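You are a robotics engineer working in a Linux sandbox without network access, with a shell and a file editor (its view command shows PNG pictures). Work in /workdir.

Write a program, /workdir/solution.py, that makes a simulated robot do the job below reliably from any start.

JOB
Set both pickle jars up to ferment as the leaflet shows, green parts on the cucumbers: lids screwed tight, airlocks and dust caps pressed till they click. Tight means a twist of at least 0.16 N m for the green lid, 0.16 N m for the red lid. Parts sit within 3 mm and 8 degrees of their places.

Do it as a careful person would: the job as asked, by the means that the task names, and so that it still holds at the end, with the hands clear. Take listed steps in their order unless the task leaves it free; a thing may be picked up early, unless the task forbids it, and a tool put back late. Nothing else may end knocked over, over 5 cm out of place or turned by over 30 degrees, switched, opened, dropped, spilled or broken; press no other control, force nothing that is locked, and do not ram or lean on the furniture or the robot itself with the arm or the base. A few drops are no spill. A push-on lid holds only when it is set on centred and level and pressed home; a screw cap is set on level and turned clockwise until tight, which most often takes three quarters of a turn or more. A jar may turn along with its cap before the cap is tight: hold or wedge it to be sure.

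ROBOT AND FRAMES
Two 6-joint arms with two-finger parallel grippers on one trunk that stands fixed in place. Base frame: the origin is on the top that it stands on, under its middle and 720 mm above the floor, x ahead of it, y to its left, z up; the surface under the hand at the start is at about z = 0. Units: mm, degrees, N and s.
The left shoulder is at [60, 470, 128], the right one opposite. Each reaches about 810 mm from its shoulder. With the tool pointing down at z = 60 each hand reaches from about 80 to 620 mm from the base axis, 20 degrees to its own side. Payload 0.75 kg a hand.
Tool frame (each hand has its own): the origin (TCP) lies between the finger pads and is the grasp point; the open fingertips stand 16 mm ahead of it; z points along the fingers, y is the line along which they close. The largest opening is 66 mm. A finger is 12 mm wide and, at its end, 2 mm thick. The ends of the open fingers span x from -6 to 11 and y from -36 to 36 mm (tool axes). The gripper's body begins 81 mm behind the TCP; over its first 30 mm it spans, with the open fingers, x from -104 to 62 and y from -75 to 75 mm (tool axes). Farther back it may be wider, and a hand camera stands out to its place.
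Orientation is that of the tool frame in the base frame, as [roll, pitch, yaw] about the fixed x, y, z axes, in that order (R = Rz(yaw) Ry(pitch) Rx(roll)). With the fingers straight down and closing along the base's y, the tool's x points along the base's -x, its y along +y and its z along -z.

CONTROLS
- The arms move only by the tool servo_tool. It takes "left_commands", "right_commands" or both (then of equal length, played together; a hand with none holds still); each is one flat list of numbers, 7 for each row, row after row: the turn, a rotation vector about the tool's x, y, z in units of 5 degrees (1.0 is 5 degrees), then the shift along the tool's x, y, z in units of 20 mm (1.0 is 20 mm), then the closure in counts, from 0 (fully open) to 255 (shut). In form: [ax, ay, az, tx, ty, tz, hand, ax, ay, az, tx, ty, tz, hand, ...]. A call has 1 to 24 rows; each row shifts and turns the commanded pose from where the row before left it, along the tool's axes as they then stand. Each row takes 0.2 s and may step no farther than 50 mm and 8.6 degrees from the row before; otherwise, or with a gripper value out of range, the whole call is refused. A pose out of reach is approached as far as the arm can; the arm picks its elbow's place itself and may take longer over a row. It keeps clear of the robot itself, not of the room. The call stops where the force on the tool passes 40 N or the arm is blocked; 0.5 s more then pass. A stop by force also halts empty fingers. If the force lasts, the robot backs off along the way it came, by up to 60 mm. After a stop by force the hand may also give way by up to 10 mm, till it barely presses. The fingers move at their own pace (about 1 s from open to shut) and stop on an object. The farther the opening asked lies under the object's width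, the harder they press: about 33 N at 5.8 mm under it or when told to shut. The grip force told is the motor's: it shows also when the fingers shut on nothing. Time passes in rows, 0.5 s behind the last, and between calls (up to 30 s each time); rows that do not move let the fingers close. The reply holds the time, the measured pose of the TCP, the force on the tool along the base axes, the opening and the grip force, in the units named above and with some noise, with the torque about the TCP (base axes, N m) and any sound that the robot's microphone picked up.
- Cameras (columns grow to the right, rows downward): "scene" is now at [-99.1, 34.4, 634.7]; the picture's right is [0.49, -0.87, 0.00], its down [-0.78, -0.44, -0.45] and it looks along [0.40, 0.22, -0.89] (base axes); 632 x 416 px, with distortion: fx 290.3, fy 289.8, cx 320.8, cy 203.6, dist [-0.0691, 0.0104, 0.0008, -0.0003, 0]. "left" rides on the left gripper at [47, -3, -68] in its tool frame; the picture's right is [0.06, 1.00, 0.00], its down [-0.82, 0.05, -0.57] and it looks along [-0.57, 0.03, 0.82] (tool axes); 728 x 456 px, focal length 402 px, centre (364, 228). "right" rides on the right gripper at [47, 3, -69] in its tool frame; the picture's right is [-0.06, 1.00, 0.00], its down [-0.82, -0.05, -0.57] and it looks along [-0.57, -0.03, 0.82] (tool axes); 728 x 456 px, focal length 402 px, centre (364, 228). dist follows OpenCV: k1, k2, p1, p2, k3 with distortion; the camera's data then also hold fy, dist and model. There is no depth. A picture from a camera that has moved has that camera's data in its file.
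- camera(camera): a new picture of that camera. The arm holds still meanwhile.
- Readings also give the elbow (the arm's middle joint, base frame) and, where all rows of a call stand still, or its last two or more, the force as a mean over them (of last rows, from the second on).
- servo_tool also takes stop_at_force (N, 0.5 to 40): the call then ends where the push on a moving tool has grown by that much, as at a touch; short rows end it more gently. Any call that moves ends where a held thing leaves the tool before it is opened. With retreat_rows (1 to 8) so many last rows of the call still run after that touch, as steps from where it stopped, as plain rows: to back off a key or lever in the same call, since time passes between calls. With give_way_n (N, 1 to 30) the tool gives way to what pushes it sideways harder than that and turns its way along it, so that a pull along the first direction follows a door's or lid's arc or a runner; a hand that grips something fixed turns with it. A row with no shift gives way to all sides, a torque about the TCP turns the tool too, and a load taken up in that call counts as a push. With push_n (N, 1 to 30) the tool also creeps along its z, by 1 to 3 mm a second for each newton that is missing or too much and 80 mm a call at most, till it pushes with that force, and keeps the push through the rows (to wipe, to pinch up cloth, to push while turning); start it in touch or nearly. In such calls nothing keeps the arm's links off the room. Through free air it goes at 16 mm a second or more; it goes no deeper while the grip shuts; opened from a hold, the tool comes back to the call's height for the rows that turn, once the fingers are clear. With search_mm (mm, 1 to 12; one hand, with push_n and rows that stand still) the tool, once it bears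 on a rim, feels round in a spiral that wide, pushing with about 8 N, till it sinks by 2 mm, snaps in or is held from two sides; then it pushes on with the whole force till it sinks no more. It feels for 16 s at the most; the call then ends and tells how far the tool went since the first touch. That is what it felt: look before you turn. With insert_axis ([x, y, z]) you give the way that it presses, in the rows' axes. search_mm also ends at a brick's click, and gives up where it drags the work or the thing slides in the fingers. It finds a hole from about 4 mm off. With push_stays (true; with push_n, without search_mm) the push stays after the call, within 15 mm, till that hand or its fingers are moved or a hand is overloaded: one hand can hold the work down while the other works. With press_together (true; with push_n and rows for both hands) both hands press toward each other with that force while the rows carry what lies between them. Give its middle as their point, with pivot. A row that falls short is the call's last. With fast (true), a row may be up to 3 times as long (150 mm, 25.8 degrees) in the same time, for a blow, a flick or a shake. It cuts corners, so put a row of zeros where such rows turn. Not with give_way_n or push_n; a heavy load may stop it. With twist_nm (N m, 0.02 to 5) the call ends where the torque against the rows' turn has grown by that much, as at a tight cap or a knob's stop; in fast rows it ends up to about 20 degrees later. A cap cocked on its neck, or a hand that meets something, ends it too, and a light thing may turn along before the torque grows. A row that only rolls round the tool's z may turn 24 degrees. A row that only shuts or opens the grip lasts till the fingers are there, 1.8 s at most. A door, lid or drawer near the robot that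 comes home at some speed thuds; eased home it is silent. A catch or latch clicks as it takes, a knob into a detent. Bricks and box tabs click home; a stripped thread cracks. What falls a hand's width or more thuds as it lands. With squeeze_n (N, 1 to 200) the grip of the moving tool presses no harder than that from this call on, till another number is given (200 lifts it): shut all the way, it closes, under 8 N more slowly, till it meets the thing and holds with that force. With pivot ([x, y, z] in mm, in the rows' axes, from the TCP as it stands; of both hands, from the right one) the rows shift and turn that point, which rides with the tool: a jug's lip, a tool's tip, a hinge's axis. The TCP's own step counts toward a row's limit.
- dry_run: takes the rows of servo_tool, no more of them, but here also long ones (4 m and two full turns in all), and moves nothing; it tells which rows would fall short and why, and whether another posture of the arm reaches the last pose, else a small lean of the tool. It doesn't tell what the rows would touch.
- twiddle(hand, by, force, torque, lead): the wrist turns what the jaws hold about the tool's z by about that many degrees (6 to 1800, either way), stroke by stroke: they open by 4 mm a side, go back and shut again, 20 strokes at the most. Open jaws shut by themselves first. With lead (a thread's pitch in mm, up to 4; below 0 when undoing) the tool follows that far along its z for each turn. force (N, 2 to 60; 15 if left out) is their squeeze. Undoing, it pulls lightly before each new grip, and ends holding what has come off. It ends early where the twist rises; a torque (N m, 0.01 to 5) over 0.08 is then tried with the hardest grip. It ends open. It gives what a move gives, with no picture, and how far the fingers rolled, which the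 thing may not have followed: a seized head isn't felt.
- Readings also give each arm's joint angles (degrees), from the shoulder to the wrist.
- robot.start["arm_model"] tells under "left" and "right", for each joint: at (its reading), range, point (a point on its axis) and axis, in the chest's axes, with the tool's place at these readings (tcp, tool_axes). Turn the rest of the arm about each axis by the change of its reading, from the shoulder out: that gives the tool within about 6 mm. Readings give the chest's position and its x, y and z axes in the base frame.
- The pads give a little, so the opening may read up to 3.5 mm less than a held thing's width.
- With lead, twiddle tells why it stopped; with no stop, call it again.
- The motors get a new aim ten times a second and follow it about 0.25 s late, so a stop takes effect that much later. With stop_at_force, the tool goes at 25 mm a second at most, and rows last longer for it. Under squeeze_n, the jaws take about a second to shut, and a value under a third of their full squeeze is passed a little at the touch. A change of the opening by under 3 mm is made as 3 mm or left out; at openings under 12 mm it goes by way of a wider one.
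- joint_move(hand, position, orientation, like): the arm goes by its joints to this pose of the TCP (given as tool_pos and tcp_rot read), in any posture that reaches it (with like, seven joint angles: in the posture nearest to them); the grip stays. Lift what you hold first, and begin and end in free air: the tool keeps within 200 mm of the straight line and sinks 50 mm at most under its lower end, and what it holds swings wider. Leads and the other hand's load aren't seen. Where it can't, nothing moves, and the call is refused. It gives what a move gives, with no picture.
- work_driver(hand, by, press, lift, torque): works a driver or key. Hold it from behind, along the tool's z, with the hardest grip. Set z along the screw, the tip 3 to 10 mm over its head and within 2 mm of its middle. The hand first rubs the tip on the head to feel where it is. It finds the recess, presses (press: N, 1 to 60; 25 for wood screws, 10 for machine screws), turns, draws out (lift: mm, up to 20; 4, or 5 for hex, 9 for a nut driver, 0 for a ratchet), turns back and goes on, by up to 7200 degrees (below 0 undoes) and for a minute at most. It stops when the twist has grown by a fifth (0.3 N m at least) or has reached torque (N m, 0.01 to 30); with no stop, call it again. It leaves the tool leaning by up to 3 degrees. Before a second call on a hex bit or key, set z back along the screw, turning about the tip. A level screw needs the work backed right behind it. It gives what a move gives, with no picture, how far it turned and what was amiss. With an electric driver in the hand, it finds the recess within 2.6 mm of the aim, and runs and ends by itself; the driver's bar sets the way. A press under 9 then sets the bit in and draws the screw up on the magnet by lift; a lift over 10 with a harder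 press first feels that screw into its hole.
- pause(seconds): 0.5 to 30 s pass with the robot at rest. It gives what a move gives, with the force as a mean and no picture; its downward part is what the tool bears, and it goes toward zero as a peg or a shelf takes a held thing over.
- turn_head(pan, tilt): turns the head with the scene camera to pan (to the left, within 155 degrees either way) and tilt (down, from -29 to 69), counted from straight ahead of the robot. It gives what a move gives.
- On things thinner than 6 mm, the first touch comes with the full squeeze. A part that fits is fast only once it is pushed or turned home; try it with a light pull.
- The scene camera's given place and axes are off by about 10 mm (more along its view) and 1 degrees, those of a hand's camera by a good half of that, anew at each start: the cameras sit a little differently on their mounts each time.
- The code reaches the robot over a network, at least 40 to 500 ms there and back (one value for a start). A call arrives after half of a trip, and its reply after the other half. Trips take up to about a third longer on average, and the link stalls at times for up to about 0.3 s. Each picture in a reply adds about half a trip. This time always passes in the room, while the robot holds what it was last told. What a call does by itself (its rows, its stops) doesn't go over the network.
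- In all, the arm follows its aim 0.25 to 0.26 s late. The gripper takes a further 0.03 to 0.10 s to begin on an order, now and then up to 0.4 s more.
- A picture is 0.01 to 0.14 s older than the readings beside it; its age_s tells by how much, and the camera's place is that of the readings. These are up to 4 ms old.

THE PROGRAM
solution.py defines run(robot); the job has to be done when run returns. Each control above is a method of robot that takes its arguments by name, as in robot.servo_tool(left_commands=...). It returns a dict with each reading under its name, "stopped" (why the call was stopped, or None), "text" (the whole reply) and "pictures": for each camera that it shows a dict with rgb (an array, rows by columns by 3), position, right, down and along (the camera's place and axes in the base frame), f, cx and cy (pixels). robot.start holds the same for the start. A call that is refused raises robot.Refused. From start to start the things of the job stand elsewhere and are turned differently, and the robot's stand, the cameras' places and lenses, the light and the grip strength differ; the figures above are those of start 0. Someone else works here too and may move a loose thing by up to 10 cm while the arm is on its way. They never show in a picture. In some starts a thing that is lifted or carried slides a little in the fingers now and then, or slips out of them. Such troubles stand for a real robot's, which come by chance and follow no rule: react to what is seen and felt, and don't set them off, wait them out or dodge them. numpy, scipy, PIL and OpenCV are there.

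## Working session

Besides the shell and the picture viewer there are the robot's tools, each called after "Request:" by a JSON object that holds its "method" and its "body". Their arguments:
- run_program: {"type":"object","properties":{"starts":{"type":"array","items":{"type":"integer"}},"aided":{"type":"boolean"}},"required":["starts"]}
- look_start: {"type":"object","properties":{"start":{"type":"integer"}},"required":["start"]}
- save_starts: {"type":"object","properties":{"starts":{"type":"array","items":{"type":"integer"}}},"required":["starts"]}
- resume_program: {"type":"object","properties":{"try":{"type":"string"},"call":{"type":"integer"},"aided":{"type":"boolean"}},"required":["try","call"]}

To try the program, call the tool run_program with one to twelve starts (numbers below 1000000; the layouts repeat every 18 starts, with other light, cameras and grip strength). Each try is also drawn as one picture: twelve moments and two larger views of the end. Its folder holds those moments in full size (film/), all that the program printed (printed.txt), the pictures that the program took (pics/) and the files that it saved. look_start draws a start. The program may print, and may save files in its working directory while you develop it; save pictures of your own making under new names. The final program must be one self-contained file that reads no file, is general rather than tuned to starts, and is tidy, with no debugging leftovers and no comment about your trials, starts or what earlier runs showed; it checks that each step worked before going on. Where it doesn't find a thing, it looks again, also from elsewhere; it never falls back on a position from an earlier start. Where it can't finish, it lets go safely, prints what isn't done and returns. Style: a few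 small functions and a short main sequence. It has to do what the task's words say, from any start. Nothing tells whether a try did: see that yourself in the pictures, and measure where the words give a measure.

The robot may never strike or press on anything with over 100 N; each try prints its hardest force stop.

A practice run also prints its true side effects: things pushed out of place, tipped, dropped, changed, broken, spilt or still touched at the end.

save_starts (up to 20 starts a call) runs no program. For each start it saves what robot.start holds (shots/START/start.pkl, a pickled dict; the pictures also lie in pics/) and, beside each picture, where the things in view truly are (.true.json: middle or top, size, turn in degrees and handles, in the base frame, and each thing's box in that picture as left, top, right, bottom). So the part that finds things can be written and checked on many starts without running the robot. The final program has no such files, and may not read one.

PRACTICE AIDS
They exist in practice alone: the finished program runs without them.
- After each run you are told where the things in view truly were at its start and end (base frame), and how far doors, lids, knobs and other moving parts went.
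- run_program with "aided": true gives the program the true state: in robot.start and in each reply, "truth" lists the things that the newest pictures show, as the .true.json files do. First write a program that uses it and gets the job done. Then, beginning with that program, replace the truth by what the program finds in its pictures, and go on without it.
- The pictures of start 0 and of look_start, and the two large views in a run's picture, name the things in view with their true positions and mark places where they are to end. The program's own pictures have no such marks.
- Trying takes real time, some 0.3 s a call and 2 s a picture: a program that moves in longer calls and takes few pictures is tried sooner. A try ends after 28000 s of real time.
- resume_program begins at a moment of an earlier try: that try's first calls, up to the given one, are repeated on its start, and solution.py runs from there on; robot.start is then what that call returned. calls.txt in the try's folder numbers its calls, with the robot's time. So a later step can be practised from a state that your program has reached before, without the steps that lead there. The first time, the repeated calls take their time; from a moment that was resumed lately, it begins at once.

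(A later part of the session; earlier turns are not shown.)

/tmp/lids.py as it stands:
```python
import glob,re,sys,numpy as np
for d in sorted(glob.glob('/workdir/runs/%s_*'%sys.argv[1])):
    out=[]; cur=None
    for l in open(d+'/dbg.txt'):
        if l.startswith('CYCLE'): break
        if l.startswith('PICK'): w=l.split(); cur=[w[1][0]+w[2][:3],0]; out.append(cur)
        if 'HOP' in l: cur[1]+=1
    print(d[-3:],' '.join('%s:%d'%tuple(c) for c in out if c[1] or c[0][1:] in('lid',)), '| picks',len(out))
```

Request:
{"method": "run_program", "body": {"starts": [500,501,502,503,504,505,506,507,508,509,510,511]}}

```text
start 500: the program ran to its end; ended at 1564 s after 1240 calls; force stops 0; side effects: none; picture: runs/055_start500/film.png
truly, at the start (base frame, mm): cucumber jar middle [320.0, 365.0, 65.0], turned -90.0 degrees; pickle weight middle [225.0, 255.0, 24.0], turned -90.0 degrees; airlock float middle [220.0, 503.0, 29.0], turned -90.0 degrees; onion jar middle [320.0, 5.0, 65.0], turned -90.0 degrees; pickle weight middle [225.0, 115.0, 24.0], turned -90.0 degrees; airlock float middle [220.0, -133.0, 29.0], turned -90.0 degrees; green lid middle [226.0, 345.0, 24.0], turned -90.0 degrees; green airlock middle [295.0, 460.0, 51.0], turned -90.0 degrees; green dust cap middle [220.0, 433.0, 18.0], turned -90.0 degrees; red lid middle [226.0, 25.0, 24.0], turned -90.0 degrees; red airlock middle [295.0, -90.0, 51.0], turned -90.0 degrees; red dust cap middle [220.0, -63.0, 18.0], turned -90.0 degrees; teal gym shorts middle [409.0, -324.0, 34.0], its own corners (two of the hem, then the upper outer ends) [[363.0, -314.0, 1.0], [372.0, -443.0, 1.0], [476.0, -442.0, 5.0], [502.0, -294.0, 2.0]], the middle of its top edge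 [429.0, -400.0, 1.0], 18% lying open; jar stand middle [330.0, 185.0, 27.0], turned -90.0 degrees; pickling board middle [300.0, 185.0, 11.0], turned -90.0 degrees; pickling leaflet middle [581.0, 518.0, 133.0], turned -89.0 degrees
truly, at the end (base frame, mm): cucumber jar middle [333.0, 238.0, 75.0], turned -94.0 degrees; airlock float middle [333.0, 239.0, 182.0], turned -140.0 degrees; onion jar middle [332.0, 128.0, 75.0], turned -94.0 degrees; airlock float middle [332.0, 129.0, 182.0], turned -62.0 degrees; green lid middle [333.0, 238.0, 126.0], turned 112.0 degrees; green airlock middle [333.0, 238.0, 166.0], turned -128.0 degrees; green dust cap middle [333.0, 238.0, 203.0], turned -109.0 degrees; red lid middle [332.0, 128.0, 126.0], turned -173.0 degrees; red airlock middle [332.0, 128.0, 166.0], turned -78.0 degrees; red dust cap middle [332.0, 128.0, 203.0], turned -73.0 degrees; teal gym shorts middle [409.0, -324.0, 34.0], its own corners (two of the hem, then the upper outer ends) [[363.0, -314.0, 1.0], [372.0, -443.0, 1.0], [476.0, -442.0, 5.0], [502.0, -294.0, 2.0]], the middle of its top edge [429.0, -400.0, 1.0], 18% lying open; jar stand middle [332.0, 183.0, 27.0], turned -91.0 degrees; pickling board middle [300.0, 185.0, 11.0], turned -90.0 degrees
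Both jars are set up.

start 501: the program ran to its end; ended at 1515 s after 972 calls; force stops 0; side effects: none; picture: runs/055_start501/film.png
truly, at the start (base frame, mm): cucumber jar middle [320.0, 365.0, 65.0], turned -90.0 degrees; pickle weight middle [225.0, 255.0, 24.0], turned -90.0 degrees; airlock float middle [220.0, 503.0, 29.0], turned -90.0 degrees; onion jar middle [320.0, 5.0, 65.0], turned -90.0 degrees; pickle weight middle [225.0, 115.0, 24.0], turned -90.0 degrees; airlock float middle [220.0, -133.0, 29.0], turned -90.0 degrees; green lid middle [226.0, 345.0, 24.0], turned -90.0 degrees; green airlock middle [295.0, 460.0, 51.0], turned -90.0 degrees; green dust cap middle [220.0, 433.0, 18.0], turned -90.0 degrees; red lid middle [226.0, 25.0, 24.0], turned -90.0 degrees; red airlock middle [295.0, -90.0, 51.0], turned -90.0 degrees; red dust cap middle [220.0, -63.0, 18.0], turned -90.0 degrees; teal gym shorts middle [409.0, -324.0, 34.0], its own corners (two of the hem, then the upper outer ends) [[363.0, -314.0, 1.0], [372.0, -443.0, 1.0], [476.0, -442.0, 5.0], [502.0, -294.0, 2.0]], the middle of its top edge [429.0, -400.0, 1.0], 18% lying open; jar stand middle [330.0, 185.0, 27.0], turned -90.0 degrees; pickling leaflet middle [574.0, 416.0, 133.0], turned -98.0 degrees; pickling board middle [300.0, 185.0, 11.0], turned -90.0 degrees
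truly, at the end (base frame, mm): cucumber jar middle [332.0, 240.0, 75.0], turned -93.0 degrees; airlock float middle [332.0, 240.0, 182.0], turned -138.0 degrees; onion jar middle [331.0, 130.0, 75.0], turned -93.0 degrees; airlock float middle [332.0, 131.0, 182.0], turned -72.0 degrees; green lid middle [332.0, 240.0, 126.0], turned 128.0 degrees; green airlock middle [332.0, 240.0, 166.0], turned -129.0 degrees; green dust cap middle [332.0, 240.0, 203.0], turned -120.0 degrees; red lid middle [331.0, 130.0, 126.0], turned -177.0 degrees; red airlock middle [331.0, 130.0, 166.0], turned -80.0 degrees; red dust cap middle [331.0, 130.0, 203.0], turned -66.0 degrees; teal gym shorts middle [409.0, -324.0, 34.0], its own corners (two of the hem, then the upper outer ends) [[363.0, -314.0, 1.0], [372.0, -443.0, 1.0], [476.0, -442.0, 5.0], [502.0, -294.0, 2.0]], the middle of its top edge [429.0, -400.0, 1.0], 18% lying open; jar stand middle [331.0, 185.0, 27.0], turned -91.0 degrees; pickling board middle [300.0, 185.0, 11.0], turned -90.0 degrees; pickling leaflet middle [574.0, 416.0, 133.0], turned -98.0 degrees
Both jars are set up.

start 502: the program ran to its end; ended at 1476 s after 993 calls; force stops 0; side effects: none; picture: runs/055_start502/film.png
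truly, at the start (base frame, mm): cucumber jar middle [320.0, 365.0, 65.0], turned -90.0 degrees; pickle weight middle [225.0, 255.0, 24.0], turned -90.0 degrees; airlock float middle [220.0, 503.0, 29.0], turned -90.0 degrees; onion jar middle [320.0, 5.0, 65.0], turned -90.0 degrees; pickle weight middle [225.0, 115.0, 24.0], turned -90.0 degrees; airlock float middle [220.0, -133.0, 29.0], turned -90.0 degrees; green lid middle [226.0, 345.0, 24.0], turned -90.0 degrees; green airlock middle [295.0, 460.0, 51.0], turned -90.0 degrees; green dust cap middle [220.0, 433.0, 18.0], turned -90.0 degrees; red lid middle [226.0, 25.0, 24.0], turned -90.0 degrees; red airlock middle [295.0, -90.0, 51.0], turned -90.0 degrees; red dust cap middle [220.0, -63.0, 18.0], turned -90.0 degrees; teal gym shorts middle [409.0, -324.0, 34.0], its own corners (two of the hem, then the upper outer ends) [[363.0, -314.0, 1.0], [372.0, -443.0, 1.0], [476.0, -442.0, 5.0], [502.0, -294.0, 2.0]], the middle of its top edge [429.0, -400.0, 1.0], 18% lying open; pickling leaflet middle [564.0, 518.0, 133.0], turned -84.0 degrees; jar stand middle [330.0, 185.0, 27.0], turned -90.0 degrees; pickling board middle [300.0, 185.0, 11.0], turned -90.0 degrees
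truly, at the end (base frame, mm): cucumber jar middle [333.0, 238.0, 75.0], turned -93.0 degrees; airlock float middle [333.0, 237.0, 182.0], turned -149.0 degrees; onion jar middle [332.0, 128.0, 75.0], turned -93.0 degrees; airlock float middle [331.0, 129.0, 182.0], turned -71.0 degrees; green lid middle [333.0, 238.0, 126.0], turned 102.0 degrees; green airlock middle [333.0, 238.0, 166.0], turned -131.0 degrees; green dust cap middle [333.0, 238.0, 203.0], turned -126.0 degrees; red lid middle [332.0, 128.0, 126.0], turned -160.0 degrees; red airlock middle [332.0, 128.0, 166.0], turned -71.0 degrees; red dust cap middle [332.0, 128.0, 203.0], turned -69.0 degrees; teal gym shorts middle [409.0, -324.0, 34.0], its own corners (two of the hem, then the upper outer ends) [[363.0, -314.0, 1.0], [372.0, -443.0, 1.0], [476.0, -442.0, 5.0], [502.0, -294.0, 2.0]], the middle of its top edge [429.0, -400.0, 1.0], 18% lying open; jar stand middle [332.0, 183.0, 27.0], turned -91.0 degrees; pickling board middle [300.0, 185.0, 11.0], turned -90.0 degrees
Both jars are set up.

start 503: the program ran to its end; ended at 1401 s after 958 calls; force stops 0; side effects: none; picture: runs/055_start503/film.png
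truly, at the start (base frame, mm): cucumber jar middle [320.0, 365.0, 65.0], turned -90.0 degrees; pickle weight middle [225.0, 255.0, 24.0], turned -90.0 degrees; airlock float middle [220.0, 503.0, 29.0], turned -90.0 degrees; onion jar middle [320.0, 5.0, 65.0], turned -90.0 degrees; pickle weight middle [225.0, 115.0, 24.0], turned -90.0 degrees; airlock float middle [220.0, -133.0, 29.0], turned -90.0 degrees; green lid middle [226.0, 345.0, 24.0], turned -90.0 degrees; green airlock middle [295.0, 460.0, 51.0], turned -90.0 degrees; green dust cap middle [220.0, 433.0, 18.0], turned -90.0 degrees; red lid middle [226.0, 25.0, 24.0], turned -90.0 degrees; red airlock middle [295.0, -90.0, 51.0], turned -90.0 degrees; red dust cap middle [220.0, -63.0, 18.0], turned -90.0 degrees; teal gym shorts middle [409.0, -324.0, 34.0], its own corners (two of the hem, then the upper outer ends) [[363.0, -314.0, 1.0], [372.0, -443.0, 1.0], [476.0, -442.0, 5.0], [502.0, -294.0, 2.0]], the middle of its top edge [429.0, -400.0, 1.0], 18% lying open; pickling leaflet middle [573.0, 456.0, 133.0], turned -86.0 degrees; jar stand middle [330.0, 185.0, 27.0], turned -90.0 degrees; pickling board middle [300.0, 185.0, 11.0], turned -90.0 degrees
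truly, at the end (base frame, mm): cucumber jar middle [330.0, 241.0, 75.0], turned -94.0 degrees; airlock float middle [329.0, 241.0, 182.0], turned -151.0 degrees; onion jar middle [328.0, 131.0, 75.0], turned -93.0 degrees; airlock float middle [328.0, 132.0, 182.0], turned -69.0 degrees; green lid middle [330.0, 241.0, 126.0], turned 116.0 degrees; green airlock middle [330.0, 241.0, 166.0], turned -131.0 degrees; green dust cap middle [330.0, 241.0, 203.0], turned -121.0 degrees; red lid middle [328.0, 131.0, 126.0], turned -162.0 degrees; red airlock middle [328.0, 131.0, 166.0], turned -70.0 degrees; red dust cap middle [328.0, 131.0, 203.0], turned -70.0 degrees; teal gym shorts middle [409.0, -324.0, 34.0], its own corners (two of the hem, then the upper outer ends) [[363.0, -314.0, 1.0], [372.0, -443.0, 1.0], [476.0, -442.0, 5.0], [502.0, -294.0, 2.0]], the middle of its top edge [429.0, -400.0, 1.0], 18% lying open; jar stand middle [329.0, 186.0, 27.0], turned -91.0 degrees; pickling board middle [300.0, 185.0, 11.0], turned -90.0 degrees; pickling leaflet middle [573.0, 456.0, 133.0], turned -86.0 degrees
Both jars are set up.

start 504: the program ran to its end; ended at 1793 s after 999 calls; force stops 0; side effects: none; picture: runs/055_start504/film.png
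truly, at the start (base frame, mm): cucumber jar middle [320.0, 365.0, 65.0], turned -90.0 degrees; pickle weight middle [225.0, 255.0, 24.0], turned -90.0 degrees; airlock float middle [220.0, 503.0, 29.0], turned -90.0 degrees; onion jar middle [320.0, 5.0, 65.0], turned -90.0 degrees; pickle weight middle [225.0, 115.0, 24.0], turned -90.0 degrees; airlock float middle [220.0, -133.0, 29.0], turned -90.0 degrees; green lid middle [226.0, 345.0, 24.0], turned -90.0 degrees; green airlock middle [295.0, 460.0, 51.0], turned -90.0 degrees; green dust cap middle [220.0, 433.0, 18.0], turned -90.0 degrees; red lid middle [226.0, 25.0, 24.0], turned -90.0 degrees; red airlock middle [295.0, -90.0, 51.0], turned -90.0 degrees; red dust cap middle [220.0, -63.0, 18.0], turned -90.0 degrees; teal gym shorts middle [409.0, -324.0, 34.0], its own corners (two of the hem, then the upper outer ends) [[363.0, -314.0, 1.0], [372.0, -443.0, 1.0], [476.0, -442.0, 5.0], [502.0, -294.0, 2.0]], the middle of its top edge [429.0, -400.0, 1.0], 18% lying open; pickling leaflet middle [583.0, 510.0, 133.0], turned -98.0 degrees; jar stand middle [330.0, 185.0, 27.0], turned -90.0 degrees; pickling board middle [300.0, 185.0, 11.0], turned -90.0 degrees
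truly, at the end (base frame, mm): cucumber jar middle [332.0, 241.0, 75.0], turned -94.0 degrees; airlock float middle [332.0, 240.0, 182.0], turned -151.0 degrees; onion jar middle [330.0, 132.0, 75.0], turned -93.0 degrees; airlock float middle [329.0, 134.0, 182.0], turned -71.0 degrees; green lid middle [332.0, 241.0, 126.0], turned 110.0 degrees; green airlock middle [332.0, 241.0, 166.0], turned -130.0 degrees; green dust cap middle [332.0, 241.0, 203.0], turned -127.0 degrees; red lid middle [330.0, 132.0, 126.0], turned -162.0 degrees; red airlock middle [330.0, 132.0, 166.0], turned -71.0 degrees; red dust cap middle [330.0, 132.0, 203.0], turned -71.0 degrees; teal gym shorts middle [409.0, -324.0, 34.0], its own corners (two of the hem, then the upper outer ends) [[363.0, -314.0, 1.0], [372.0, -443.0, 1.0], [476.0, -442.0, 5.0], [502.0, -294.0, 2.0]], the middle of its top edge [429.0, -400.0, 1.0], 18% lying open; jar stand middle [331.0, 186.0, 27.0], turned -91.0 degrees; pickling board middle [300.0, 185.0, 11.0], turned -90.0 degrees
red jar, try 1: the red jar is not where it should be
Both jars are set up.

start 505: the program ran to its end; ended at 1341 s after 899 calls; force stops 0; side effects: none; picture: runs/055_start505/film.png
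truly, at the start (base frame, mm): cucumber jar middle [320.0, 365.0, 65.0], turned -90.0 degrees; pickle weight middle [225.0, 255.0, 24.0], turned -90.0 degrees; airlock float middle [220.0, 503.0, 29.0], turned -90.0 degrees; onion jar middle [320.0, 5.0, 65.0], turned -90.0 degrees; pickle weight middle [225.0, 115.0, 24.0], turned -90.0 degrees; airlock float middle [220.0, -133.0, 29.0], turned -90.0 degrees; green lid middle [226.0, 345.0, 24.0], turned -90.0 degrees; green airlock middle [295.0, 460.0, 51.0], turned -90.0 degrees; green dust cap middle [220.0, 433.0, 18.0], turned -90.0 degrees; red lid middle [226.0, 25.0, 24.0], turned -90.0 degrees; red airlock middle [295.0, -90.0, 51.0], turned -90.0 degrees; red dust cap middle [220.0, -63.0, 18.0], turned -90.0 degrees; teal gym shorts middle [409.0, -324.0, 34.0], its own corners (two of the hem, then the upper outer ends) [[363.0, -314.0, 1.0], [372.0, -443.0, 1.0], [476.0, -442.0, 5.0], [502.0, -294.0, 2.0]], the middle of its top edge [429.0, -400.0, 1.0], 18% lying open; pickling leaflet middle [543.0, 540.0, 133.0], turned -91.0 degrees; jar stand middle [330.0, 185.0, 27.0], turned -90.0 degrees; pickling board middle [300.0, 185.0, 11.0], turned -90.0 degrees
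truly, at the end (base frame, mm): cucumber jar middle [332.0, 241.0, 75.0], turned -94.0 degrees; onion jar middle [331.0, 131.0, 75.0], turned -93.0 degrees; airlock float middle [330.0, 132.0, 182.0], turned -70.0 degrees; green lid middle [332.0, 241.0, 126.0], turned 131.0 degrees; green airlock middle [332.0, 241.0, 166.0], turned -131.0 degrees; green dust cap middle [332.0, 241.0, 203.0], turned -112.0 degrees; red lid middle [331.0, 131.0, 126.0], turned -160.0 degrees; red airlock middle [331.0, 131.0, 166.0], turned -70.0 degrees; red dust cap middle [331.0, 131.0, 203.0], turned -68.0 degrees; teal gym shorts middle [409.0, -324.0, 34.0], its own corners (two of the hem, then the upper outer ends) [[363.0, -314.0, 1.0], [372.0, -443.0, 1.0], [476.0, -442.0, 5.0], [502.0, -294.0, 2.0]], the middle of its top edge [429.0, -400.0, 1.0], 18% lying open; jar stand middle [331.0, 186.0, 27.0], turned -91.0 degrees; pickling board middle [300.0, 185.0, 11.0], turned -90.0 degrees
Both jars are set up.

start 506: the program ran to its end; ended at 1425 s after 993 calls; force stops 0; side effects: none; picture: runs/055_start506/film.png
truly, at the start (base frame, mm): cucumber jar middle [320.0, 365.0, 65.0], turned -90.0 degrees; pickle weight middle [225.0, 255.0, 24.0], turned -90.0 degrees; airlock float middle [220.0, 503.0, 29.0], turned -90.0 degrees; onion jar middle [320.0, 5.0, 65.0], turned -90.0 degrees; pickle weight middle [225.0, 115.0, 24.0], turned -90.0 degrees; airlock float middle [220.0, -133.0, 29.0], turned -90.0 degrees; green lid middle [226.0, 345.0, 24.0], turned -90.0 degrees; green airlock middle [295.0, 460.0, 51.0], turned -90.0 degrees; green dust cap middle [220.0, 433.0, 18.0], turned -90.0 degrees; red lid middle [226.0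, 25.0, 24.0], turned -90.0 degrees; red airlock middle [295.0, -90.0, 51.0], turned -90.0 degrees; red dust cap middle [220.0, -63.0, 18.0], turned -90.0 degrees; teal gym shorts middle [409.0, -324.0, 34.0], its own corners (two of the hem, then the upper outer ends) [[363.0, -314.0, 1.0], [372.0, -443.0, 1.0], [476.0, -442.0, 5.0], [502.0, -294.0, 2.0]], the middle of its top edge [429.0, -400.0, 1.0], 18% lying open; pickling leaflet middle [555.0, 435.0, 133.0], turned -90.0 degrees; jar stand middle [330.0, 185.0, 27.0], turned -90.0 degrees; pickling board middle [300.0, 185.0, 11.0], turned -90.0 degrees
truly, at the end (base frame, mm): cucumber jar middle [332.0, 237.0, 75.0], turned -93.0 degrees; airlock float middle [333.0, 238.0, 182.0], turned -150.0 degrees; onion jar middle [331.0, 128.0, 75.0], turned -93.0 degrees; airlock float middle [332.0, 128.0, 182.0], turned -69.0 degrees; green lid middle [332.0, 237.0, 126.0], turned 118.0 degrees; green airlock middle [332.0, 237.0, 166.0], turned -130.0 degrees; green dust cap middle [332.0, 237.0, 203.0], turned -120.0 degrees; red lid middle [331.0, 128.0, 126.0], turned 144.0 degrees; red airlock middle [331.0, 128.0, 166.0], turned -70.0 degrees; red dust cap middle [331.0, 128.0, 203.0], turned -66.0 degrees; teal gym shorts middle [409.0, -324.0, 34.0], its own corners (two of the hem, then the upper outer ends) [[363.0, -314.0, 1.0], [372.0, -443.0, 1.0], [476.0, -442.0, 5.0], [502.0, -294.0, 2.0]], the middle of its top edge [429.0, -400.0, 1.0], 18% lying open; jar stand middle [332.0, 183.0, 27.0], turned -91.0 degrees; pickling board middle [300.0, 185.0, 11.0], turned -90.0 degrees; pickling leaflet middle [555.0, 435.0, 133.0], turned -90.0 degrees
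Both jars are set up.

start 507: the program ran to its end; ended at 1238 s after 934 calls; force stops 0; side effects: none; picture: runs/055_start507/film.png
truly, at the start (base frame, mm): cucumber jar middle [320.0, 365.0, 65.0], turned -90.0 degrees; pickle weight middle [225.0, 255.0, 24.0], turned -90.0 degrees; airlock float middle [220.0, 503.0, 29.0], turned -90.0 degrees; onion jar middle [320.0, 5.0, 65.0], turned -90.0 degrees; pickle weight middle [225.0, 115.0, 24.0], turned -90.0 degrees; airlock float middle [220.0, -133.0, 29.0], turned -90.0 degrees; green lid middle [226.0, 345.0, 24.0], turned -90.0 degrees; green airlock middle [295.0, 460.0, 51.0], turned -90.0 degrees; green dust cap middle [220.0, 433.0, 18.0], turned -90.0 degrees; red lid middle [226.0, 25.0, 24.0], turned -90.0 degrees; red airlock middle [295.0, -90.0, 51.0], turned -90.0 degrees; red dust cap middle [220.0, -63.0, 18.0], turned -90.0 degrees; teal gym shorts middle [409.0, -324.0, 34.0], its own corners (two of the hem, then the upper outer ends) [[363.0, -314.0, 1.0], [372.0, -443.0, 1.0], [476.0, -442.0, 5.0], [502.0, -294.0, 2.0]], the middle of its top edge [429.0, -400.0, 1.0], 18% lying open; pickling leaflet middle [571.0, 505.0, 133.0], turned -85.0 degrees; jar stand middle [330.0, 185.0, 27.0], turned -90.0 degrees; pickling board middle [300.0, 185.0, 11.0], turned -90.0 degrees
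truly, at the end (base frame, mm): cucumber jar middle [333.0, 240.0, 75.0], turned -93.0 degrees; airlock float middle [332.0, 240.0, 182.0], turned -141.0 degrees; onion jar middle [332.0, 130.0, 75.0], turned -93.0 degrees; airlock float middle [332.0, 131.0, 182.0], turned -58.0 degrees; green lid middle [333.0, 240.0, 126.0], turned -173.0 degrees; green airlock middle [333.0, 240.0, 166.0], turned -130.0 degrees; green dust cap middle [333.0, 240.0, 203.0], turned -111.0 degrees; red lid middle [332.0, 130.0, 126.0], turned -154.0 degrees; red airlock middle [332.0, 130.0, 166.0], turned -80.0 degrees; red dust cap middle [332.0, 130.0, 203.0], turned -60.0 degrees; teal gym shorts middle [409.0, -324.0, 34.0], its own corners (two of the hem, then the upper outer ends) [[363.0, -314.0, 1.0], [372.0, -443.0, 1.0], [476.0, -442.0, 5.0], [502.0, -294.0, 2.0]], the middle of its top edge [429.0, -400.0, 1.0], 18% lying open; jar stand middle [332.0, 185.0, 27.0], turned -91.0 degrees; pickling board middle [300.0, 185.0, 11.0], turned -90.0 degrees
Both jars are set up.

start 508: the program ran to its end; ended at 1218 s after 969 calls; force stops 0; side effects: none; picture: runs/055_start508/film.png
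truly, at the start (base frame, mm): cucumber jar middle [320.0, 365.0, 65.0], turned -90.0 degrees; pickle weight middle [225.0, 255.0, 24.0], turned -90.0 degrees; airlock float middle [220.0, 503.0, 29.0], turned -90.0 degrees; onion jar middle [320.0, 5.0, 65.0], turned -90.0 degrees; pickle weight middle [225.0, 115.0, 24.0], turned -90.0 degrees; airlock float middle [220.0, -133.0, 29.0], turned -90.0 degrees; green lid middle [226.0, 345.0, 24.0], turned -90.0 degrees; green airlock middle [295.0, 460.0, 51.0], turned -90.0 degrees; green dust cap middle [220.0, 433.0, 18.0], turned -90.0 degrees; red lid middle [226.0, 25.0, 24.0], turned -90.0 degrees; red airlock middle [295.0, -90.0, 51.0], turned -90.0 degrees; red dust cap middle [220.0, -63.0, 18.0], turned -90.0 degrees; teal gym shorts middle [409.0, -324.0, 34.0], its own corners (two of the hem, then the upper outer ends) [[363.0, -314.0, 1.0], [372.0, -443.0, 1.0], [476.0, -442.0, 5.0], [502.0, -294.0, 2.0]], the middle of its top edge [429.0, -400.0, 1.0], 18% lying open; jar stand middle [330.0, 185.0, 27.0], turned -90.0 degrees; pickling leaflet middle [550.0, 494.0, 133.0], turned -85.0 degrees; pickling board middle [300.0, 185.0, 11.0], turned -90.0 degrees
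truly, at the end (base frame, mm): cucumber jar middle [329.0, 241.0, 75.0], turned -93.0 degrees; airlock float middle [329.0, 240.0, 182.0], turned -150.0 degrees; onion jar middle [328.0, 131.0, 75.0], turned -93.0 degrees; airlock float middle [327.0, 130.0, 182.0], turned -70.0 degrees; green lid middle [329.0, 241.0, 126.0], turned 116.0 degrees; green airlock middle [329.0, 241.0, 166.0], turned -132.0 degrees; green dust cap middle [329.0, 241.0, 203.0], turned -122.0 degrees; red lid middle [328.0, 131.0, 126.0], turned -164.0 degrees; red airlock middle [328.0, 131.0, 166.0], turned -70.0 degrees; red dust cap middle [328.0, 131.0, 203.0], turned -70.0 degrees; teal gym shorts middle [409.0, -324.0, 34.0], its own corners (two of the hem, then the upper outer ends) [[363.0, -314.0, 1.0], [372.0, -443.0, 1.0], [476.0, -442.0, 5.0], [502.0, -294.0, 2.0]], the middle of its top edge [429.0, -400.0, 1.0], 18% lying open; jar stand middle [328.0, 186.0, 27.0], turned -91.0 degrees; pickling board middle [300.0, 185.0, 11.0], turned -90.0 degrees
Both jars are set up.

start 509: the program ran to its end; ended at 1298 s after 1022 calls; force stops 0; side effects: none; picture: runs/055_start509/film.png
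truly, at the start (base frame, mm): cucumber jar middle [320.0, 365.0, 65.0], turned -90.0 degrees; pickle weight middle [225.0, 255.0, 24.0], turned -90.0 degrees; airlock float middle [220.0, 503.0, 29.0], turned -90.0 degrees; onion jar middle [320.0, 5.0, 65.0], turned -90.0 degrees; pickle weight middle [225.0, 115.0, 24.0], turned -90.0 degrees; airlock float middle [220.0, -133.0, 29.0], turned -90.0 degrees; green lid middle [226.0, 345.0, 24.0], turned -90.0 degrees; green airlock middle [295.0, 460.0, 51.0], turned -90.0 degrees; green dust cap middle [220.0, 433.0, 18.0], turned -90.0 degrees; red lid middle [226.0, 25.0, 24.0], turned -90.0 degrees; red airlock middle [295.0, -90.0, 51.0], turned -90.0 degrees; red dust cap middle [220.0, -63.0, 18.0], turned -90.0 degrees; teal gym shorts middle [409.0, -324.0, 34.0], its own corners (two of the hem, then the upper outer ends) [[363.0, -314.0, 1.0], [372.0, -443.0, 1.0], [476.0, -442.0, 5.0], [502.0, -294.0, 2.0]], the middle of its top edge [429.0, -400.0, 1.0], 18% lying open; jar stand middle [330.0, 185.0, 27.0], turned -90.0 degrees; pickling board middle [300.0, 185.0, 11.0], turned -90.0 degrees; pickling leaflet middle [602.0, 459.0, 133.0], turned -87.0 degrees
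truly, at the end (base frame, mm): cucumber jar middle [332.0, 240.0, 75.0], turned -93.0 degrees; airlock float middle [332.0, 239.0, 182.0], turned -153.0 degrees; onion jar middle [331.0, 130.0, 75.0], turned -93.0 degrees; airlock float middle [331.0, 130.0, 182.0], turned -68.0 degrees; green lid middle [332.0, 240.0, 126.0], turned 123.0 degrees; green airlock middle [332.0, 240.0, 166.0], turned -118.0 degrees; green dust cap middle [332.0, 240.0, 203.0], turned -123.0 degrees; red lid middle [331.0, 130.0, 126.0], turned -160.0 degrees; red airlock middle [331.0, 130.0, 166.0], turned -91.0 degrees; red dust cap middle [331.0, 130.0, 203.0], turned -62.0 degrees; teal gym shorts middle [409.0, -324.0, 34.0], its own corners (two of the hem, then the upper outer ends) [[363.0, -314.0, 1.0], [372.0, -443.0, 1.0], [476.0, -442.0, 5.0], [502.0, -294.0, 2.0]], the middle of its top edge [429.0, -400.0, 1.0], 18% lying open; jar stand middle [331.0, 185.0, 27.0], turned -91.0 degrees; pickling board middle [300.0, 185.0, 11.0], turned -90.0 degrees
Both jars are set up.

start 510: the program ran to its end; ended at 1367 s after 1047 calls; force stops 0; side effects: none; picture: runs/055_start510/film.png
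truly, at the start (base frame, mm): cucumber jar middle [320.0, 365.0, 65.0], turned -90.0 degrees; pickle weight middle [225.0, 255.0, 24.0], turned -90.0 degrees; airlock float middle [220.0, 503.0, 29.0], turned -90.0 degrees; onion jar middle [320.0, 5.0, 65.0], turned -90.0 degrees; pickle weight middle [225.0, 115.0, 24.0], turned -90.0 degrees; airlock float middle [220.0, -133.0, 29.0], turned -90.0 degrees; green lid middle [226.0, 345.0, 24.0], turned -90.0 degrees; green airlock middle [295.0, 460.0, 51.0], turned -90.0 degrees; green dust cap middle [220.0, 433.0, 18.0], turned -90.0 degrees; red lid middle [226.0, 25.0, 24.0], turned -90.0 degrees; red airlock middle [295.0, -90.0, 51.0], turned -90.0 degrees; red dust cap middle [220.0, -63.0, 18.0], turned -90.0 degrees; teal gym shorts middle [409.0, -324.0, 34.0], its own corners (two of the hem, then the upper outer ends) [[363.0, -314.0, 1.0], [372.0, -443.0, 1.0], [476.0, -442.0, 5.0], [502.0, -294.0, 2.0]], the middle of its top edge [429.0, -400.0, 1.0], 18% lying open; pickling leaflet middle [579.0, 485.0, 133.0], turned -86.0 degrees; jar stand middle [330.0, 185.0, 27.0], turned -90.0 degrees; pickling board middle [300.0, 185.0, 11.0], turned -90.0 degrees
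truly, at the end (base frame, mm): cucumber jar middle [330.0, 241.0, 75.0], turned -93.0 degrees; airlock float middle [332.0, 242.0, 182.0], turned -155.0 degrees; onion jar middle [329.0, 132.0, 75.0], turned -93.0 degrees; airlock float middle [329.0, 131.0, 182.0], turned -67.0 degrees; green lid middle [330.0, 241.0, 126.0], turned 105.0 degrees; green airlock middle [330.0, 241.0, 166.0], turned -129.0 degrees; green dust cap middle [330.0, 241.0, 203.0], turned -119.0 degrees; red lid middle [329.0, 132.0, 126.0], turned -161.0 degrees; red airlock middle [329.0, 132.0, 166.0], turned -79.0 degrees; red dust cap middle [329.0, 132.0, 203.0], turned -68.0 degrees; teal gym shorts middle [409.0, -324.0, 34.0], its own corners (two of the hem, then the upper outer ends) [[363.0, -314.0, 1.0], [372.0, -443.0, 1.0], [476.0, -442.0, 5.0], [502.0, -294.0, 2.0]], the middle of its top edge [429.0, -400.0, 1.0], 18% lying open; jar stand middle [330.0, 186.0, 27.0], turned -91.0 degrees; pickling board middle [300.0, 185.0, 11.0], turned -90.0 degrees
Both jars are set up.

start 511: the program ran to its end; ended at 1225 s after 988 calls; force stops 0; side effects: none; picture: runs/055_start511/film.png
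truly, at the start (base frame, mm): cucumber jar middle [320.0, 365.0, 65.0], turned -90.0 degrees; pickle weight middle [225.0, 255.0, 24.0], turned -90.0 degrees; airlock float middle [220.0, 503.0, 29.0], turned -90.0 degrees; onion jar middle [320.0, 5.0, 65.0], turned -90.0 degrees; pickle weight middle [225.0, 115.0, 24.0], turned -90.0 degrees; airlock float middle [220.0, -133.0, 29.0], turned -90.0 degrees; green lid middle [226.0, 345.0, 24.0], turned -90.0 degrees; green airlock middle [295.0, 460.0, 51.0], turned -90.0 degrees; green dust cap middle [220.0, 433.0, 18.0], turned -90.0 degrees; red lid middle [226.0, 25.0, 24.0], turned -90.0 degrees; red airlock middle [295.0, -90.0, 51.0], turned -90.0 degrees; red dust cap middle [220.0, -63.0, 18.0], turned -90.0 degrees; teal gym shorts middle [409.0, -324.0, 34.0], its own corners (two of the hem, then the upper outer ends) [[363.0, -314.0, 1.0], [372.0, -443.0, 1.0], [476.0, -442.0, 5.0], [502.0, -294.0, 2.0]], the middle of its top edge [429.0, -400.0, 1.0], 18% lying open; jar stand middle [330.0, 185.0, 27.0], turned -90.0 degrees; pickling leaflet middle [540.0, 509.0, 133.0], turned -92.0 degrees; pickling board middle [300.0, 185.0, 11.0], turned -90.0 degrees
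truly, at the end (base frame, mm): cucumber jar middle [330.0, 240.0, 75.0], turned -93.0 degrees; airlock float middle [331.0, 240.0, 182.0], turned -151.0 degrees; onion jar middle [329.0, 130.0, 75.0], turned -93.0 degrees; airlock float middle [330.0, 129.0, 182.0], turned -67.0 degrees; green lid middle [330.0, 240.0, 126.0], turned 121.0 degrees; green airlock middle [330.0, 240.0, 166.0], turned -129.0 degrees; green dust cap middle [330.0, 240.0, 203.0], turned -121.0 degrees; red lid middle [329.0, 130.0, 126.0], turned -161.0 degrees; red airlock middle [329.0, 130.0, 166.0], turned -78.0 degrees; red dust cap middle [329.0, 130.0, 203.0], turned -67.0 degrees; teal gym shorts middle [409.0, -324.0, 34.0], its own corners (two of the hem, then the upper outer ends) [[363.0, -314.0, 1.0], [372.0, -443.0, 1.0], [476.0, -442.0, 5.0], [502.0, -294.0, 2.0]], the middle of its top edge [429.0, -400.0, 1.0], 18% lying open; jar stand middle [330.0, 185.0, 27.0], turned -91.0 degrees; pickling board middle [300.0, 185.0, 11.0], turned -90.0 degrees
Both jars are set up.
```

```bash
cd /workdir && cp dev/final_047.py solution.py; python /tmp/lids.py 055; for d in runs/055_*; do echo -n "${d: -3}: "; grep -E "levelled" $d/dbg.txt | tr -s ' ' | tr '\n' ';'; echo -n " drags $(grep -c DRAG $d/dbg.txt) snaps $(grep -c 'HEARD' $d/dbg.txt) "; grep HEARD $d/dbg.txt | sort | uniq -c | tr -s ' ' | tr '\n' ';'; echo; done
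```

```text
500 glid:0 rlid:6 | picks 14
501 glid:0 rlid:0 | picks 12
502 rwei:1 glid:0 rlid:0 | picks 12
503 glid:0 rlid:0 | picks 12
504 glid:0 rlid:0 | picks 13
505 glid:0 rlid:0 | picks 12
506 glid:0 rlid:0 | picks 12
507 glid:0 rlid:0 | picks 12
508 glid:0 rlid:0 rair:1 | picks 13
509 glid:0 rlid:0 rcap:3 | picks 12
510 glid:0 rlid:0 | picks 13
511 glid:0 rlid:0 | picks 12
500:  levelled [ 0.4 -0.4 1.1] 0.3 -1.98; levelled [-0.3 1.2 3.8] 0.3 -2.02; drags 3 snaps 4  4 HEARD snap;
501:  levelled [0. 0.3 0.9] 0.4 -2.18; levelled [0.3 0.4 3.7] 0.1 -2.16; drags 2 snaps 4  4 HEARD snap;
502:  levelled [-0.5 0.7 2.6] 0.3 -2.26; levelled [0.4 0.2 2.1] 0.1 -2.27; drags 2 snaps 4  4 HEARD snap;
503:  levelled [-0.4 -0.2 1.8] 0.2 -2.23; levelled [0.4 0.5 3.7] 0.4 -2.59; drags 0 snaps 4  4 HEARD snap;
504:  levelled [ 0.9 -0. 6.2] 0.3 3.32; levelled [-0.6 0.8 2.3] 0.4 -2.07; drags 2 snaps 4  4 HEARD snap;
505:  levelled [-0.2 0.2 2.9] 0.4 -1.87; levelled [-0.1 0.5 3.3] 0.2 -2.18; drags 0 snaps 4  4 HEARD snap;
506:  levelled [0. 0.2 0.8] 0.1 -1.35; levelled [0.8 0.5 2.5] 0.5 -2.57; drags 2 snaps 4  4 HEARD snap;
507:  levelled [ 0.3 -0.6 4.5] 0.5 4.48; levelled [-0.5 0.4 3.9] 0.5 -2.19; drags 0 snaps 4  4 HEARD snap;
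508:  levelled [ 0.4 -0.2 2.2] 0.0 -2.43; levelled [ 0.2 -0.3 3.5] 0.2 -2.95; drags 0 snaps 4  4 HEARD snap;
509:  levelled [-0.2 0.7 1.9] 0.2 -1.91; levelled [-1.2 0.6 4. ] 0.3 -1.86; drags 2 snaps 4  4 HEARD snap;
510:  levelled [-0.4 -0.1 1.8] 0.9 -2.02; levelled [-0.7 1. 3. ] 0.2 -2.14; drags 2 snaps 4  4 HEARD snap;
511:  levelled [-0.5 1.1 3.8] 0.5 -2.32; levelled [0.1 0.2 2.1] 0.1 -2.39; drags 1 snaps 4  4 HEARD snap;
```

```bash
cd /workdir && python - <<'E'
import glob
for d in sorted(glob.glob('runs/055_*')):
    out=[];cur=None
    for l in open(d+'/dbg.txt'):
        if l.startswith('=== STEP'):
            cur=[] if 'lid' in l else None
            if cur is not None: out.append(cur)
        if cur is not None and l.strip().startswith('turn'): w=l.split(); cur.append((float(w[1]),float(w[2]),float(w[3])))
    s=[]
    for c in out:
        tot=sum(a[0]-b[0] for a,b in zip(c,c[1:]) if a[0]-b[0]>-5)
        s.append('turned %d last %s'%(tot,[x[1] for x in c[-5:]]))
    print(d[-3:],*s,sep=' | ')
E
grep -E "PICK|HOP|MISHAP|SEAT" runs/055_start500/dbg.txt | tr -s ' ' | cut -c1-70
```

```text
500 | turned 455 last [0.24, 0.26, 0.3, 0.26, 0.57] | turned 438 last [0.22, 0.26, 0.31, 0.26, 0.28]
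501 | turned 439 last [0.23, 0.29, 0.28, 0.28, 0.33] | turned 463 last [0.29, 0.28, 0.14, 0.29, 0.3]
502 | turned 451 last [0.18, 0.26, 0.3, 0.3, 0.28] | turned 438 last [0.21, 0.24, 0.26, 0.26, 0.29]
503 | turned 438 last [0.24, 0.26, 0.29, 0.27, 0.33] | turned 441 last [0.19, 0.25, 0.25, 0.31, 0.26]
504 | turned 457 last [0.21, 0.27, 0.26, 0.3, 0.29] | turned 439 last [0.24, 0.24, 0.24, 0.26, 0.29]
505 | turned 434 last [0.14, 0.24, 0.27, 0.24, 0.26] | turned 435 last [0.14, 0.25, 0.26, 0.29, 0.31]
506 | turned 436 last [0.25, 0.22, 0.25, 0.29, 0.29] | turned 500 last [0.24, 0.22, 0.28, 0.18, 0.32]
507 | turned 437 last [0.16, 0.25, 0.24, 0.23, 0.32] | turned 440 last [0.22, 0.29, 0.28, 0.28, 0.32]
508 | turned 438 last [0.28, 0.27, 0.23, 0.27, 0.5] | turned 439 last [0.28, 0.24, 0.28, 0.24, 0.36]
509 | turned 432 last [0.11, 0.2, 0.23, 0.24, 0.33] | turned 438 last [0.23, 0.26, 0.29, 0.29, 0.28]
510 | turned 453 last [0.22, 0.28, 0.28, 0.29, 0.29] | turned 437 last [0.24, 0.22, 0.25, 0.27, 0.3]
511 | turned 437 last [0.17, 0.26, 0.25, 0.29, 0.3] | turned 445 last [0.24, 0.32, 0.3, 0.28, 0.28]
PICK green jar heading 3.0 tilt 0.0 own 0.0 room 34.0
 SEAT green jar [ 1.6 -0.2 -0.7 0. 0. 0.1]
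PICK red jar heading -89.0 tilt 0.0 own 0.0 room 51.0
 SEAT red jar [ 0.8 -0.6 -0.6 0. 0. 0.5]
PICK green weight heading -180.0 tilt 0.0 own 0.0 room 10.0
 SEAT green weight [ 0.2 -0.7 -0.2 0. 0. -0. ]
PICK red weight heading -165.0 tilt 0.0 own 0.0 room 9.0
 SEAT red weight [ 0.8 -1.9 -0.5 -0. -0. 0.1]
PICK red weight heading -43.0 tilt 0.0 own 0.0 room 4.0
 SEAT red weight [ 1. 1.1 -0.2 0. -0. -0. ]
PICK red weight heading -43.0 tilt 0.0 own 0.0 room 4.0
 SEAT red weight [ 0.9 1. -0.1 0. 0. -0. ]
PICK green lid heading 15.0 tilt 0.0 own 0.0 room 17.0
 SEAT green lid [ 0.7 -0.2 -0.4 -0. 0. 0. ]
 SEAT green lid [ 1. -0.9 0.2 -0. 0. -0. ]
PICK red lid heading -60.0 tilt 0.0 own 0.0 room 21.0
 HOP 0 0
 HOP 0.7 0
 HOP 0 0.9
 HOP 0 -0.9
 HOP -0.9 0
 HOP 1.5 0
 SEAT red lid [ 1.3 0.2 -0.7 -0. 0. 0.1]
 SEAT red lid [0.8 0. 0.3 0. 0. 0. ]
PICK green airlock heading -0.0 tilt 0.0 own 0.0 room 47.0
 SEAT green airlock [ 1. 0.1 -1.1 0. 0. -0. ]
 SEAT green airlock [ 1. 0.2 -0.1 0. 0. -0.1]
PICK red airlock heading -60.0 tilt 17.0 own 17.0 room 37.0
 SEAT red airlock [ 1. 0. -1.2 -0. 0. 0. ]
 SEAT red airlock [ 0.7 -0.1 -0.6 0. 0. 0.1]
PICK green float heading 15.0 tilt 0.0 own 0.0 room 14.0
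 SEAT green float [ 0.1 0.9 -0.8 -0. -0. 0. ]
PICK red float heading -75.0 tilt 17.0 own 17.0 room 32.0
 SEAT red float [ 1.7 2.6 -1.5 -0. -0. -0. ]
 SEAT red float [ 0.9 2.8 -0.5 -0. -0. -0.1]
 SEAT red float [ 0.9 2.3 -1.1 -0. -0. -0. ]
 SEAT red float [ 0.6 0.4 -0.7 0. -0. 0. ]
PICK green cap heading -15.0 tilt 0.0 own 0.0 room 30.0
 SEAT green cap [-0.2 0.4 0.1 -0. -0. -0. ]
 SEAT green cap [-0.2 0.2 0.3 0. 0. -0. ]
PICK red cap heading -75.0 tilt 0.0 own 0.0 room 24.0
 SEAT red cap [ 0.1 -0. -1. -0. 0. 0. ]
 SEAT red cap [-0.3 0.1 -0.1 -0. -0. -0. ]
```

```bash
cd /workdir && f(){ awk "/PICK $2/{p=1} p" runs/055_start$1/dbg.txt | awk '/SEAT/{print; exit} {print}' | grep -E "^     h|HOP|levelled|SEAT|in hand" | tr -s ' ' | sed 's/\[ /[/; s/^ h //' | awk '/HOP|level|SEAT|in hand/{print ""; printf "%s: ",$0; next} {printf "%s|",$0}' | cut -c1-420; echo; }; f 504 "green cap"; f 507 "green cap"; f 500 "red lid"; f 509 "red cap"
```

```text
 in hand [2.22 0.03 16.86] [ 0.3 -0.4 -57.3] 39.4: 
 in hand [1.96 0.03 17.24] [ 2.9 -0.3 -57.2] 39.4: 12.1 [-0.8 0.7 11.8] 1.75|10.2 [-1.3 1.4 9.5] 1.31|8.2 [0.2 1.8 8.4] 1.13|6.3 [0. 1.8 7.6] 1.32|6.2 [-0.8 -0.5 6.2] 3.02|6.1 [0.7 -0.7 6.4] -1.63|4.6 [1.4 0.2 5.8] -0.78|3.2 [1.3 -0. 5.7] 0.18|1.6 [1.4 -0.1 6. ] 3.32|
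 in hand [2.17 0.04 16.94] [ 2.4 -0.4 -57.2] 39.4: 
 levelled [0.9 -0. 6.2] 0.3 3.32: 
 SEAT green cap [-0.2 -0. 0.6 -0. -0. -0.1]: 


 in hand [3.09 0.03 18.18] [ -0.4 -0.2 -57.3] 39.5: 
 in hand [3.14 0.02 18.07] [ -0.5 -0.2 -57.3] 39.5: 12.1 [-0.7 0.4 11.8] 1.8|10.2 [-0.8 0.7 9.7] 1.17|8.2 [-1.3 0.6 7.6] 1.51|6.3 [-0.3 0.6 7.1] 1.51|6.2 [-0.4 1. 5.4] -1.64|6.1 [0.2 0.7 6.3] -1.76|4.6 [-0.2 -0.3 5.8] -1.7|3.2 [0.3 -0.3 6.2] 2.28|1.6 [0.3 -0.6 5.1] 4.48|
 in hand [3.14 0.02 18.05] [ -0.5 -0.2 -57.3] 39.5: 
 levelled [0.3 -0.6 4.5] 0.5 4.48: 
 SEAT green cap [0.4 0.4 0.3 0. 0. 0. ]: 


 in hand [3.61 0.01 18.88] [ -0.2 0.2 -57.3] 57.7: 
 in hand [3.61 0.02 18.87] [ -0.2 0.1 -57.3] 57.7: 13.1 [0.1 1.9 15. ] 0.74|11.2 [-1.6 2.2 13. ] 0.89|9.2 [-1.9 2.1 10.7] 1.06|7.3 [-1.4 1.6 8.2] 1.58|7.2 [-0. -0.1 9.2] -1.4|7.1 [0.4 0.4 9.5] -1.25|5.6 [0.5 0.1 9. ] 0.71|4.2 [0.6 0.7 8.5] 0.23|2.6 [0.4 0.6 8. ] 2.13|
 HOP 0 0: 
 in hand [3.59 0.01 18.89] [ -0.3 0.1 -57.3] 57.7: 13.1 [-1.4 0.6 14.4] 0.18|11.2 [-1.2 1.2 13. ] 1.47|9.2 [-1.2 1.1 11. ] 1.91|7.3 [-1.2 2.6 8.9] 1.65|7.2 [-0.7 1.1 7.6] -0.4|7.1 [0.4 0.2 9. ] -1.42|5.6 [-0.4 0.2 8.3] -1.36|4.2 [-0.1 -0.4 6.8] -0.67|2.6 [-0.3 -0.2 7.3] 1.62|
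 HOP 0.7 0: 
 in hand [3.58 0.02 18.87] [ -0.2 0.1 -57.3] 57.7: 13.1 [-3.4 0.2 13.7] -0.07|11.2 [-1.5 2. 13.3] 0.44|9.2 [-0.8 1.4 11.8] 1.61|7.3 [-1.5 1.8 9.7] 1.67|7.2 [-1.3 0.9 8.4] -0.64|7.1 [0.2 0.4 10. ] -1.2|5.6 [0.6 1.4 9.1] -0.82|4.2 [0.4 0.9 8.5] 0.82|2.6 [0.1 0.6 7.9] 2.43|
 HOP 0 0.9: 
 in hand [3.58 0.01 18.89] [ -0.2 0.1 -57.3] 57.7: 13.1 [-1.8 1.3 12.6] 0.0|11.2 [-0.9 1.8 12.6] -0.37|9.2 [-1.7 4. 9.2] 0.84|7.3 [-1.8 2.3 9.6] 0.2|7.2 [-1.7 0.4 10. ] -1.09|7.1 [-0.9 1.4 9.5] -1.48|5.6 [-0.6 1.5 9.7] -1.16|4.2 [-0.1 1.4 7.4] -1.22|2.6 [-0.5 1.7 7.7] -0.22|
 HOP 0 -0.9: 
 in hand [3.55 0.01 18.9 ] [ -0.2 0.1 -57.3] 57.7: 13.1 [-1.4 3.2 12.3] 0.93|11.2 [-1.3 3.3 12.4] -1.04|9.2 [-1.4 2.4 11.1] 0.99|7.3 [-2.5 3.4 8.5] 1.25|7.2 [-2.6 1.9 8.7] -0.59|7.1 [-1.4 1.9 11. ] -1.26|5.6 [-1.3 1.9 9. ] -1.19|4.2 [-0.7 1.7 8. ] -0.51|2.6 [-0.5 1.5 7.6] 0.9|
 HOP -0.9 0: 
 in hand [3.56 0.01 18.89] [ -0.2 0.1 -57.3] 57.7: 13.1 [-2. 2.8 14. ] 0.14|11.2 [-2.1 3.4 13.3] 0.65|9.2 [-1.9 3.6 10.6] 1.66|7.3 [-2.4 2.6 10.2] -0.48|7.2 [-1.8 1.7 9.7] -1.17|7.1 [-0.1 1.9 9.8] -1.29|5.6 [-0.1 1.9 9.9] -1.54|4.2 [-0.2 1.6 7.4] -0.24|2.6 [-0.4 1.4 7.6] 0.42|
 HOP 1.5 0: 
 in hand [3.56 0.01 18.89] [ -0.2 0.2 -57.3] 57.7: 13.1 [-2.5 2.9 11.6] 0.65|11.2 [-1.2 4. 11.6] -0.55|9.2 [-0.5 2.2 11.9] -0.29|7.3 [-3. 1.3 8.2] 0.69|7.2 [-1.4 2.1 7.8] -1.32|7.1 [0.1 0.5 7.9] -1.17|5.6 [-0.8 0.7 7.5] -1.26|4.2 [-0.8 0.6 6.4] -1.17|2.6 [-0.8 0.9 4.6] -1.46|1.0 [-0.6 0.7 4.2] -0.66|-0.6 [-0.9 1.3 -0.1] 0.83|-2.2 [-1. 1.2 -0.1] 2.24|-3.8 [-0.4 0.8 -0.1] 0.57|-5.4 [0.1 0.7 -0.5] 9.92|
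 SEAT red lid [1.3 0.2 -0.7 -0. 0. 0.1]: 


 in hand [2.82 -0.01 18.23] [ -0.3 0.4 -57.3] 39.4: 
 in hand [2.83 -0.02 18.19] [ -0.2 0.4 -57.3] 39.4: 12.1 [-0.4 1. 12.7] 1.69|10.2 [-0.4 1.4 8.2] 1.97|8.2 [-0.3 1.3 8. ] 1.12|6.3 [-0.2 0.7 5.6] 2.89|6.2 [-1.1 1.3 6.7] -0.28|6.1 [-0.9 0. 6.9] -1.9|4.6 [0.2 1. 6.6] -2.0|3.2 [0.1 0.5 6.4] 0.92|1.6 [-0.4 0.9 6.8] 1.84|
 HOP 0 0: 
 in hand [2.79 -0.02 18.21] [ -0.1 0.4 -57.3] 39.4: 12.1 [-0.9 1.3 10.7] 1.63|10.2 [-1.6 2.2 10.2] -0.23|8.2 [-1.1 2. 7. ] 1.84|6.3 [-0.1 0.6 7.1] 0.96|6.2 [-0.2 0.6 7. ] 0.5|6.1 [-0.5 -0.6 7. ] -2.21|4.6 [-0.4 0.2 5.9] -1.86|3.2 [-0.1 0.1 6.3] -0.11|1.6 [-0.3 0.2 6.6] 2.12|
 HOP 0.7 0: 
 in hand [2.79 -0.03 18.21] [ -0.1 0.4 -57.3] 39.4: 12.1 [-1.6 1.3 8.5] 2.08|10.2 [-1.7 1.2 10.3] -2.28|8.2 [-1.6 1. 6.8] 2.97|6.3 [-1.5 1. 6.8] 0.14|6.2 [-0.4 0.4 7.2] 1.11|6.1 [0.5 0.2 7.2] -1.16|4.6 [-0.6 -0.1 6.9] -0.14|3.2 [-0.7 -0. 6.8] 0.85|1.6 [-1. 0.1 6.8] 1.77|
 HOP 0 0.9: 
 in hand [2.79 -0.02 18.21] [ -0.1 0.4 -57.3] 39.4: 12.1 [0.3 1.5 11.7] 1.69|10.2 [-0.6 3.5 8.8] 1.37|8.2 [-2. 1.6 7.8] 1.44|6.3 [-1.2 2. 5.3] 2.98|6.2 [-1.3 2.1 5.7] -2.09|6.1 [0.5 0.2 6.8] -2.04|4.6 [0.3 1.8 6.1] -1.83|3.2 [-0.1 0.8 5. ] -2.54|1.6 [-0.6 1.3 4.2] -1.86|
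 in hand [2.82 -0.01 18.18] [ -0.2 0.4 -57.3] 39.4: 
 levelled [-1.2 0.6 4. ] 0.3 -1.86: 
 SEAT red cap [0.2 0.8 0.3 0. 0. -0. ]: 
```

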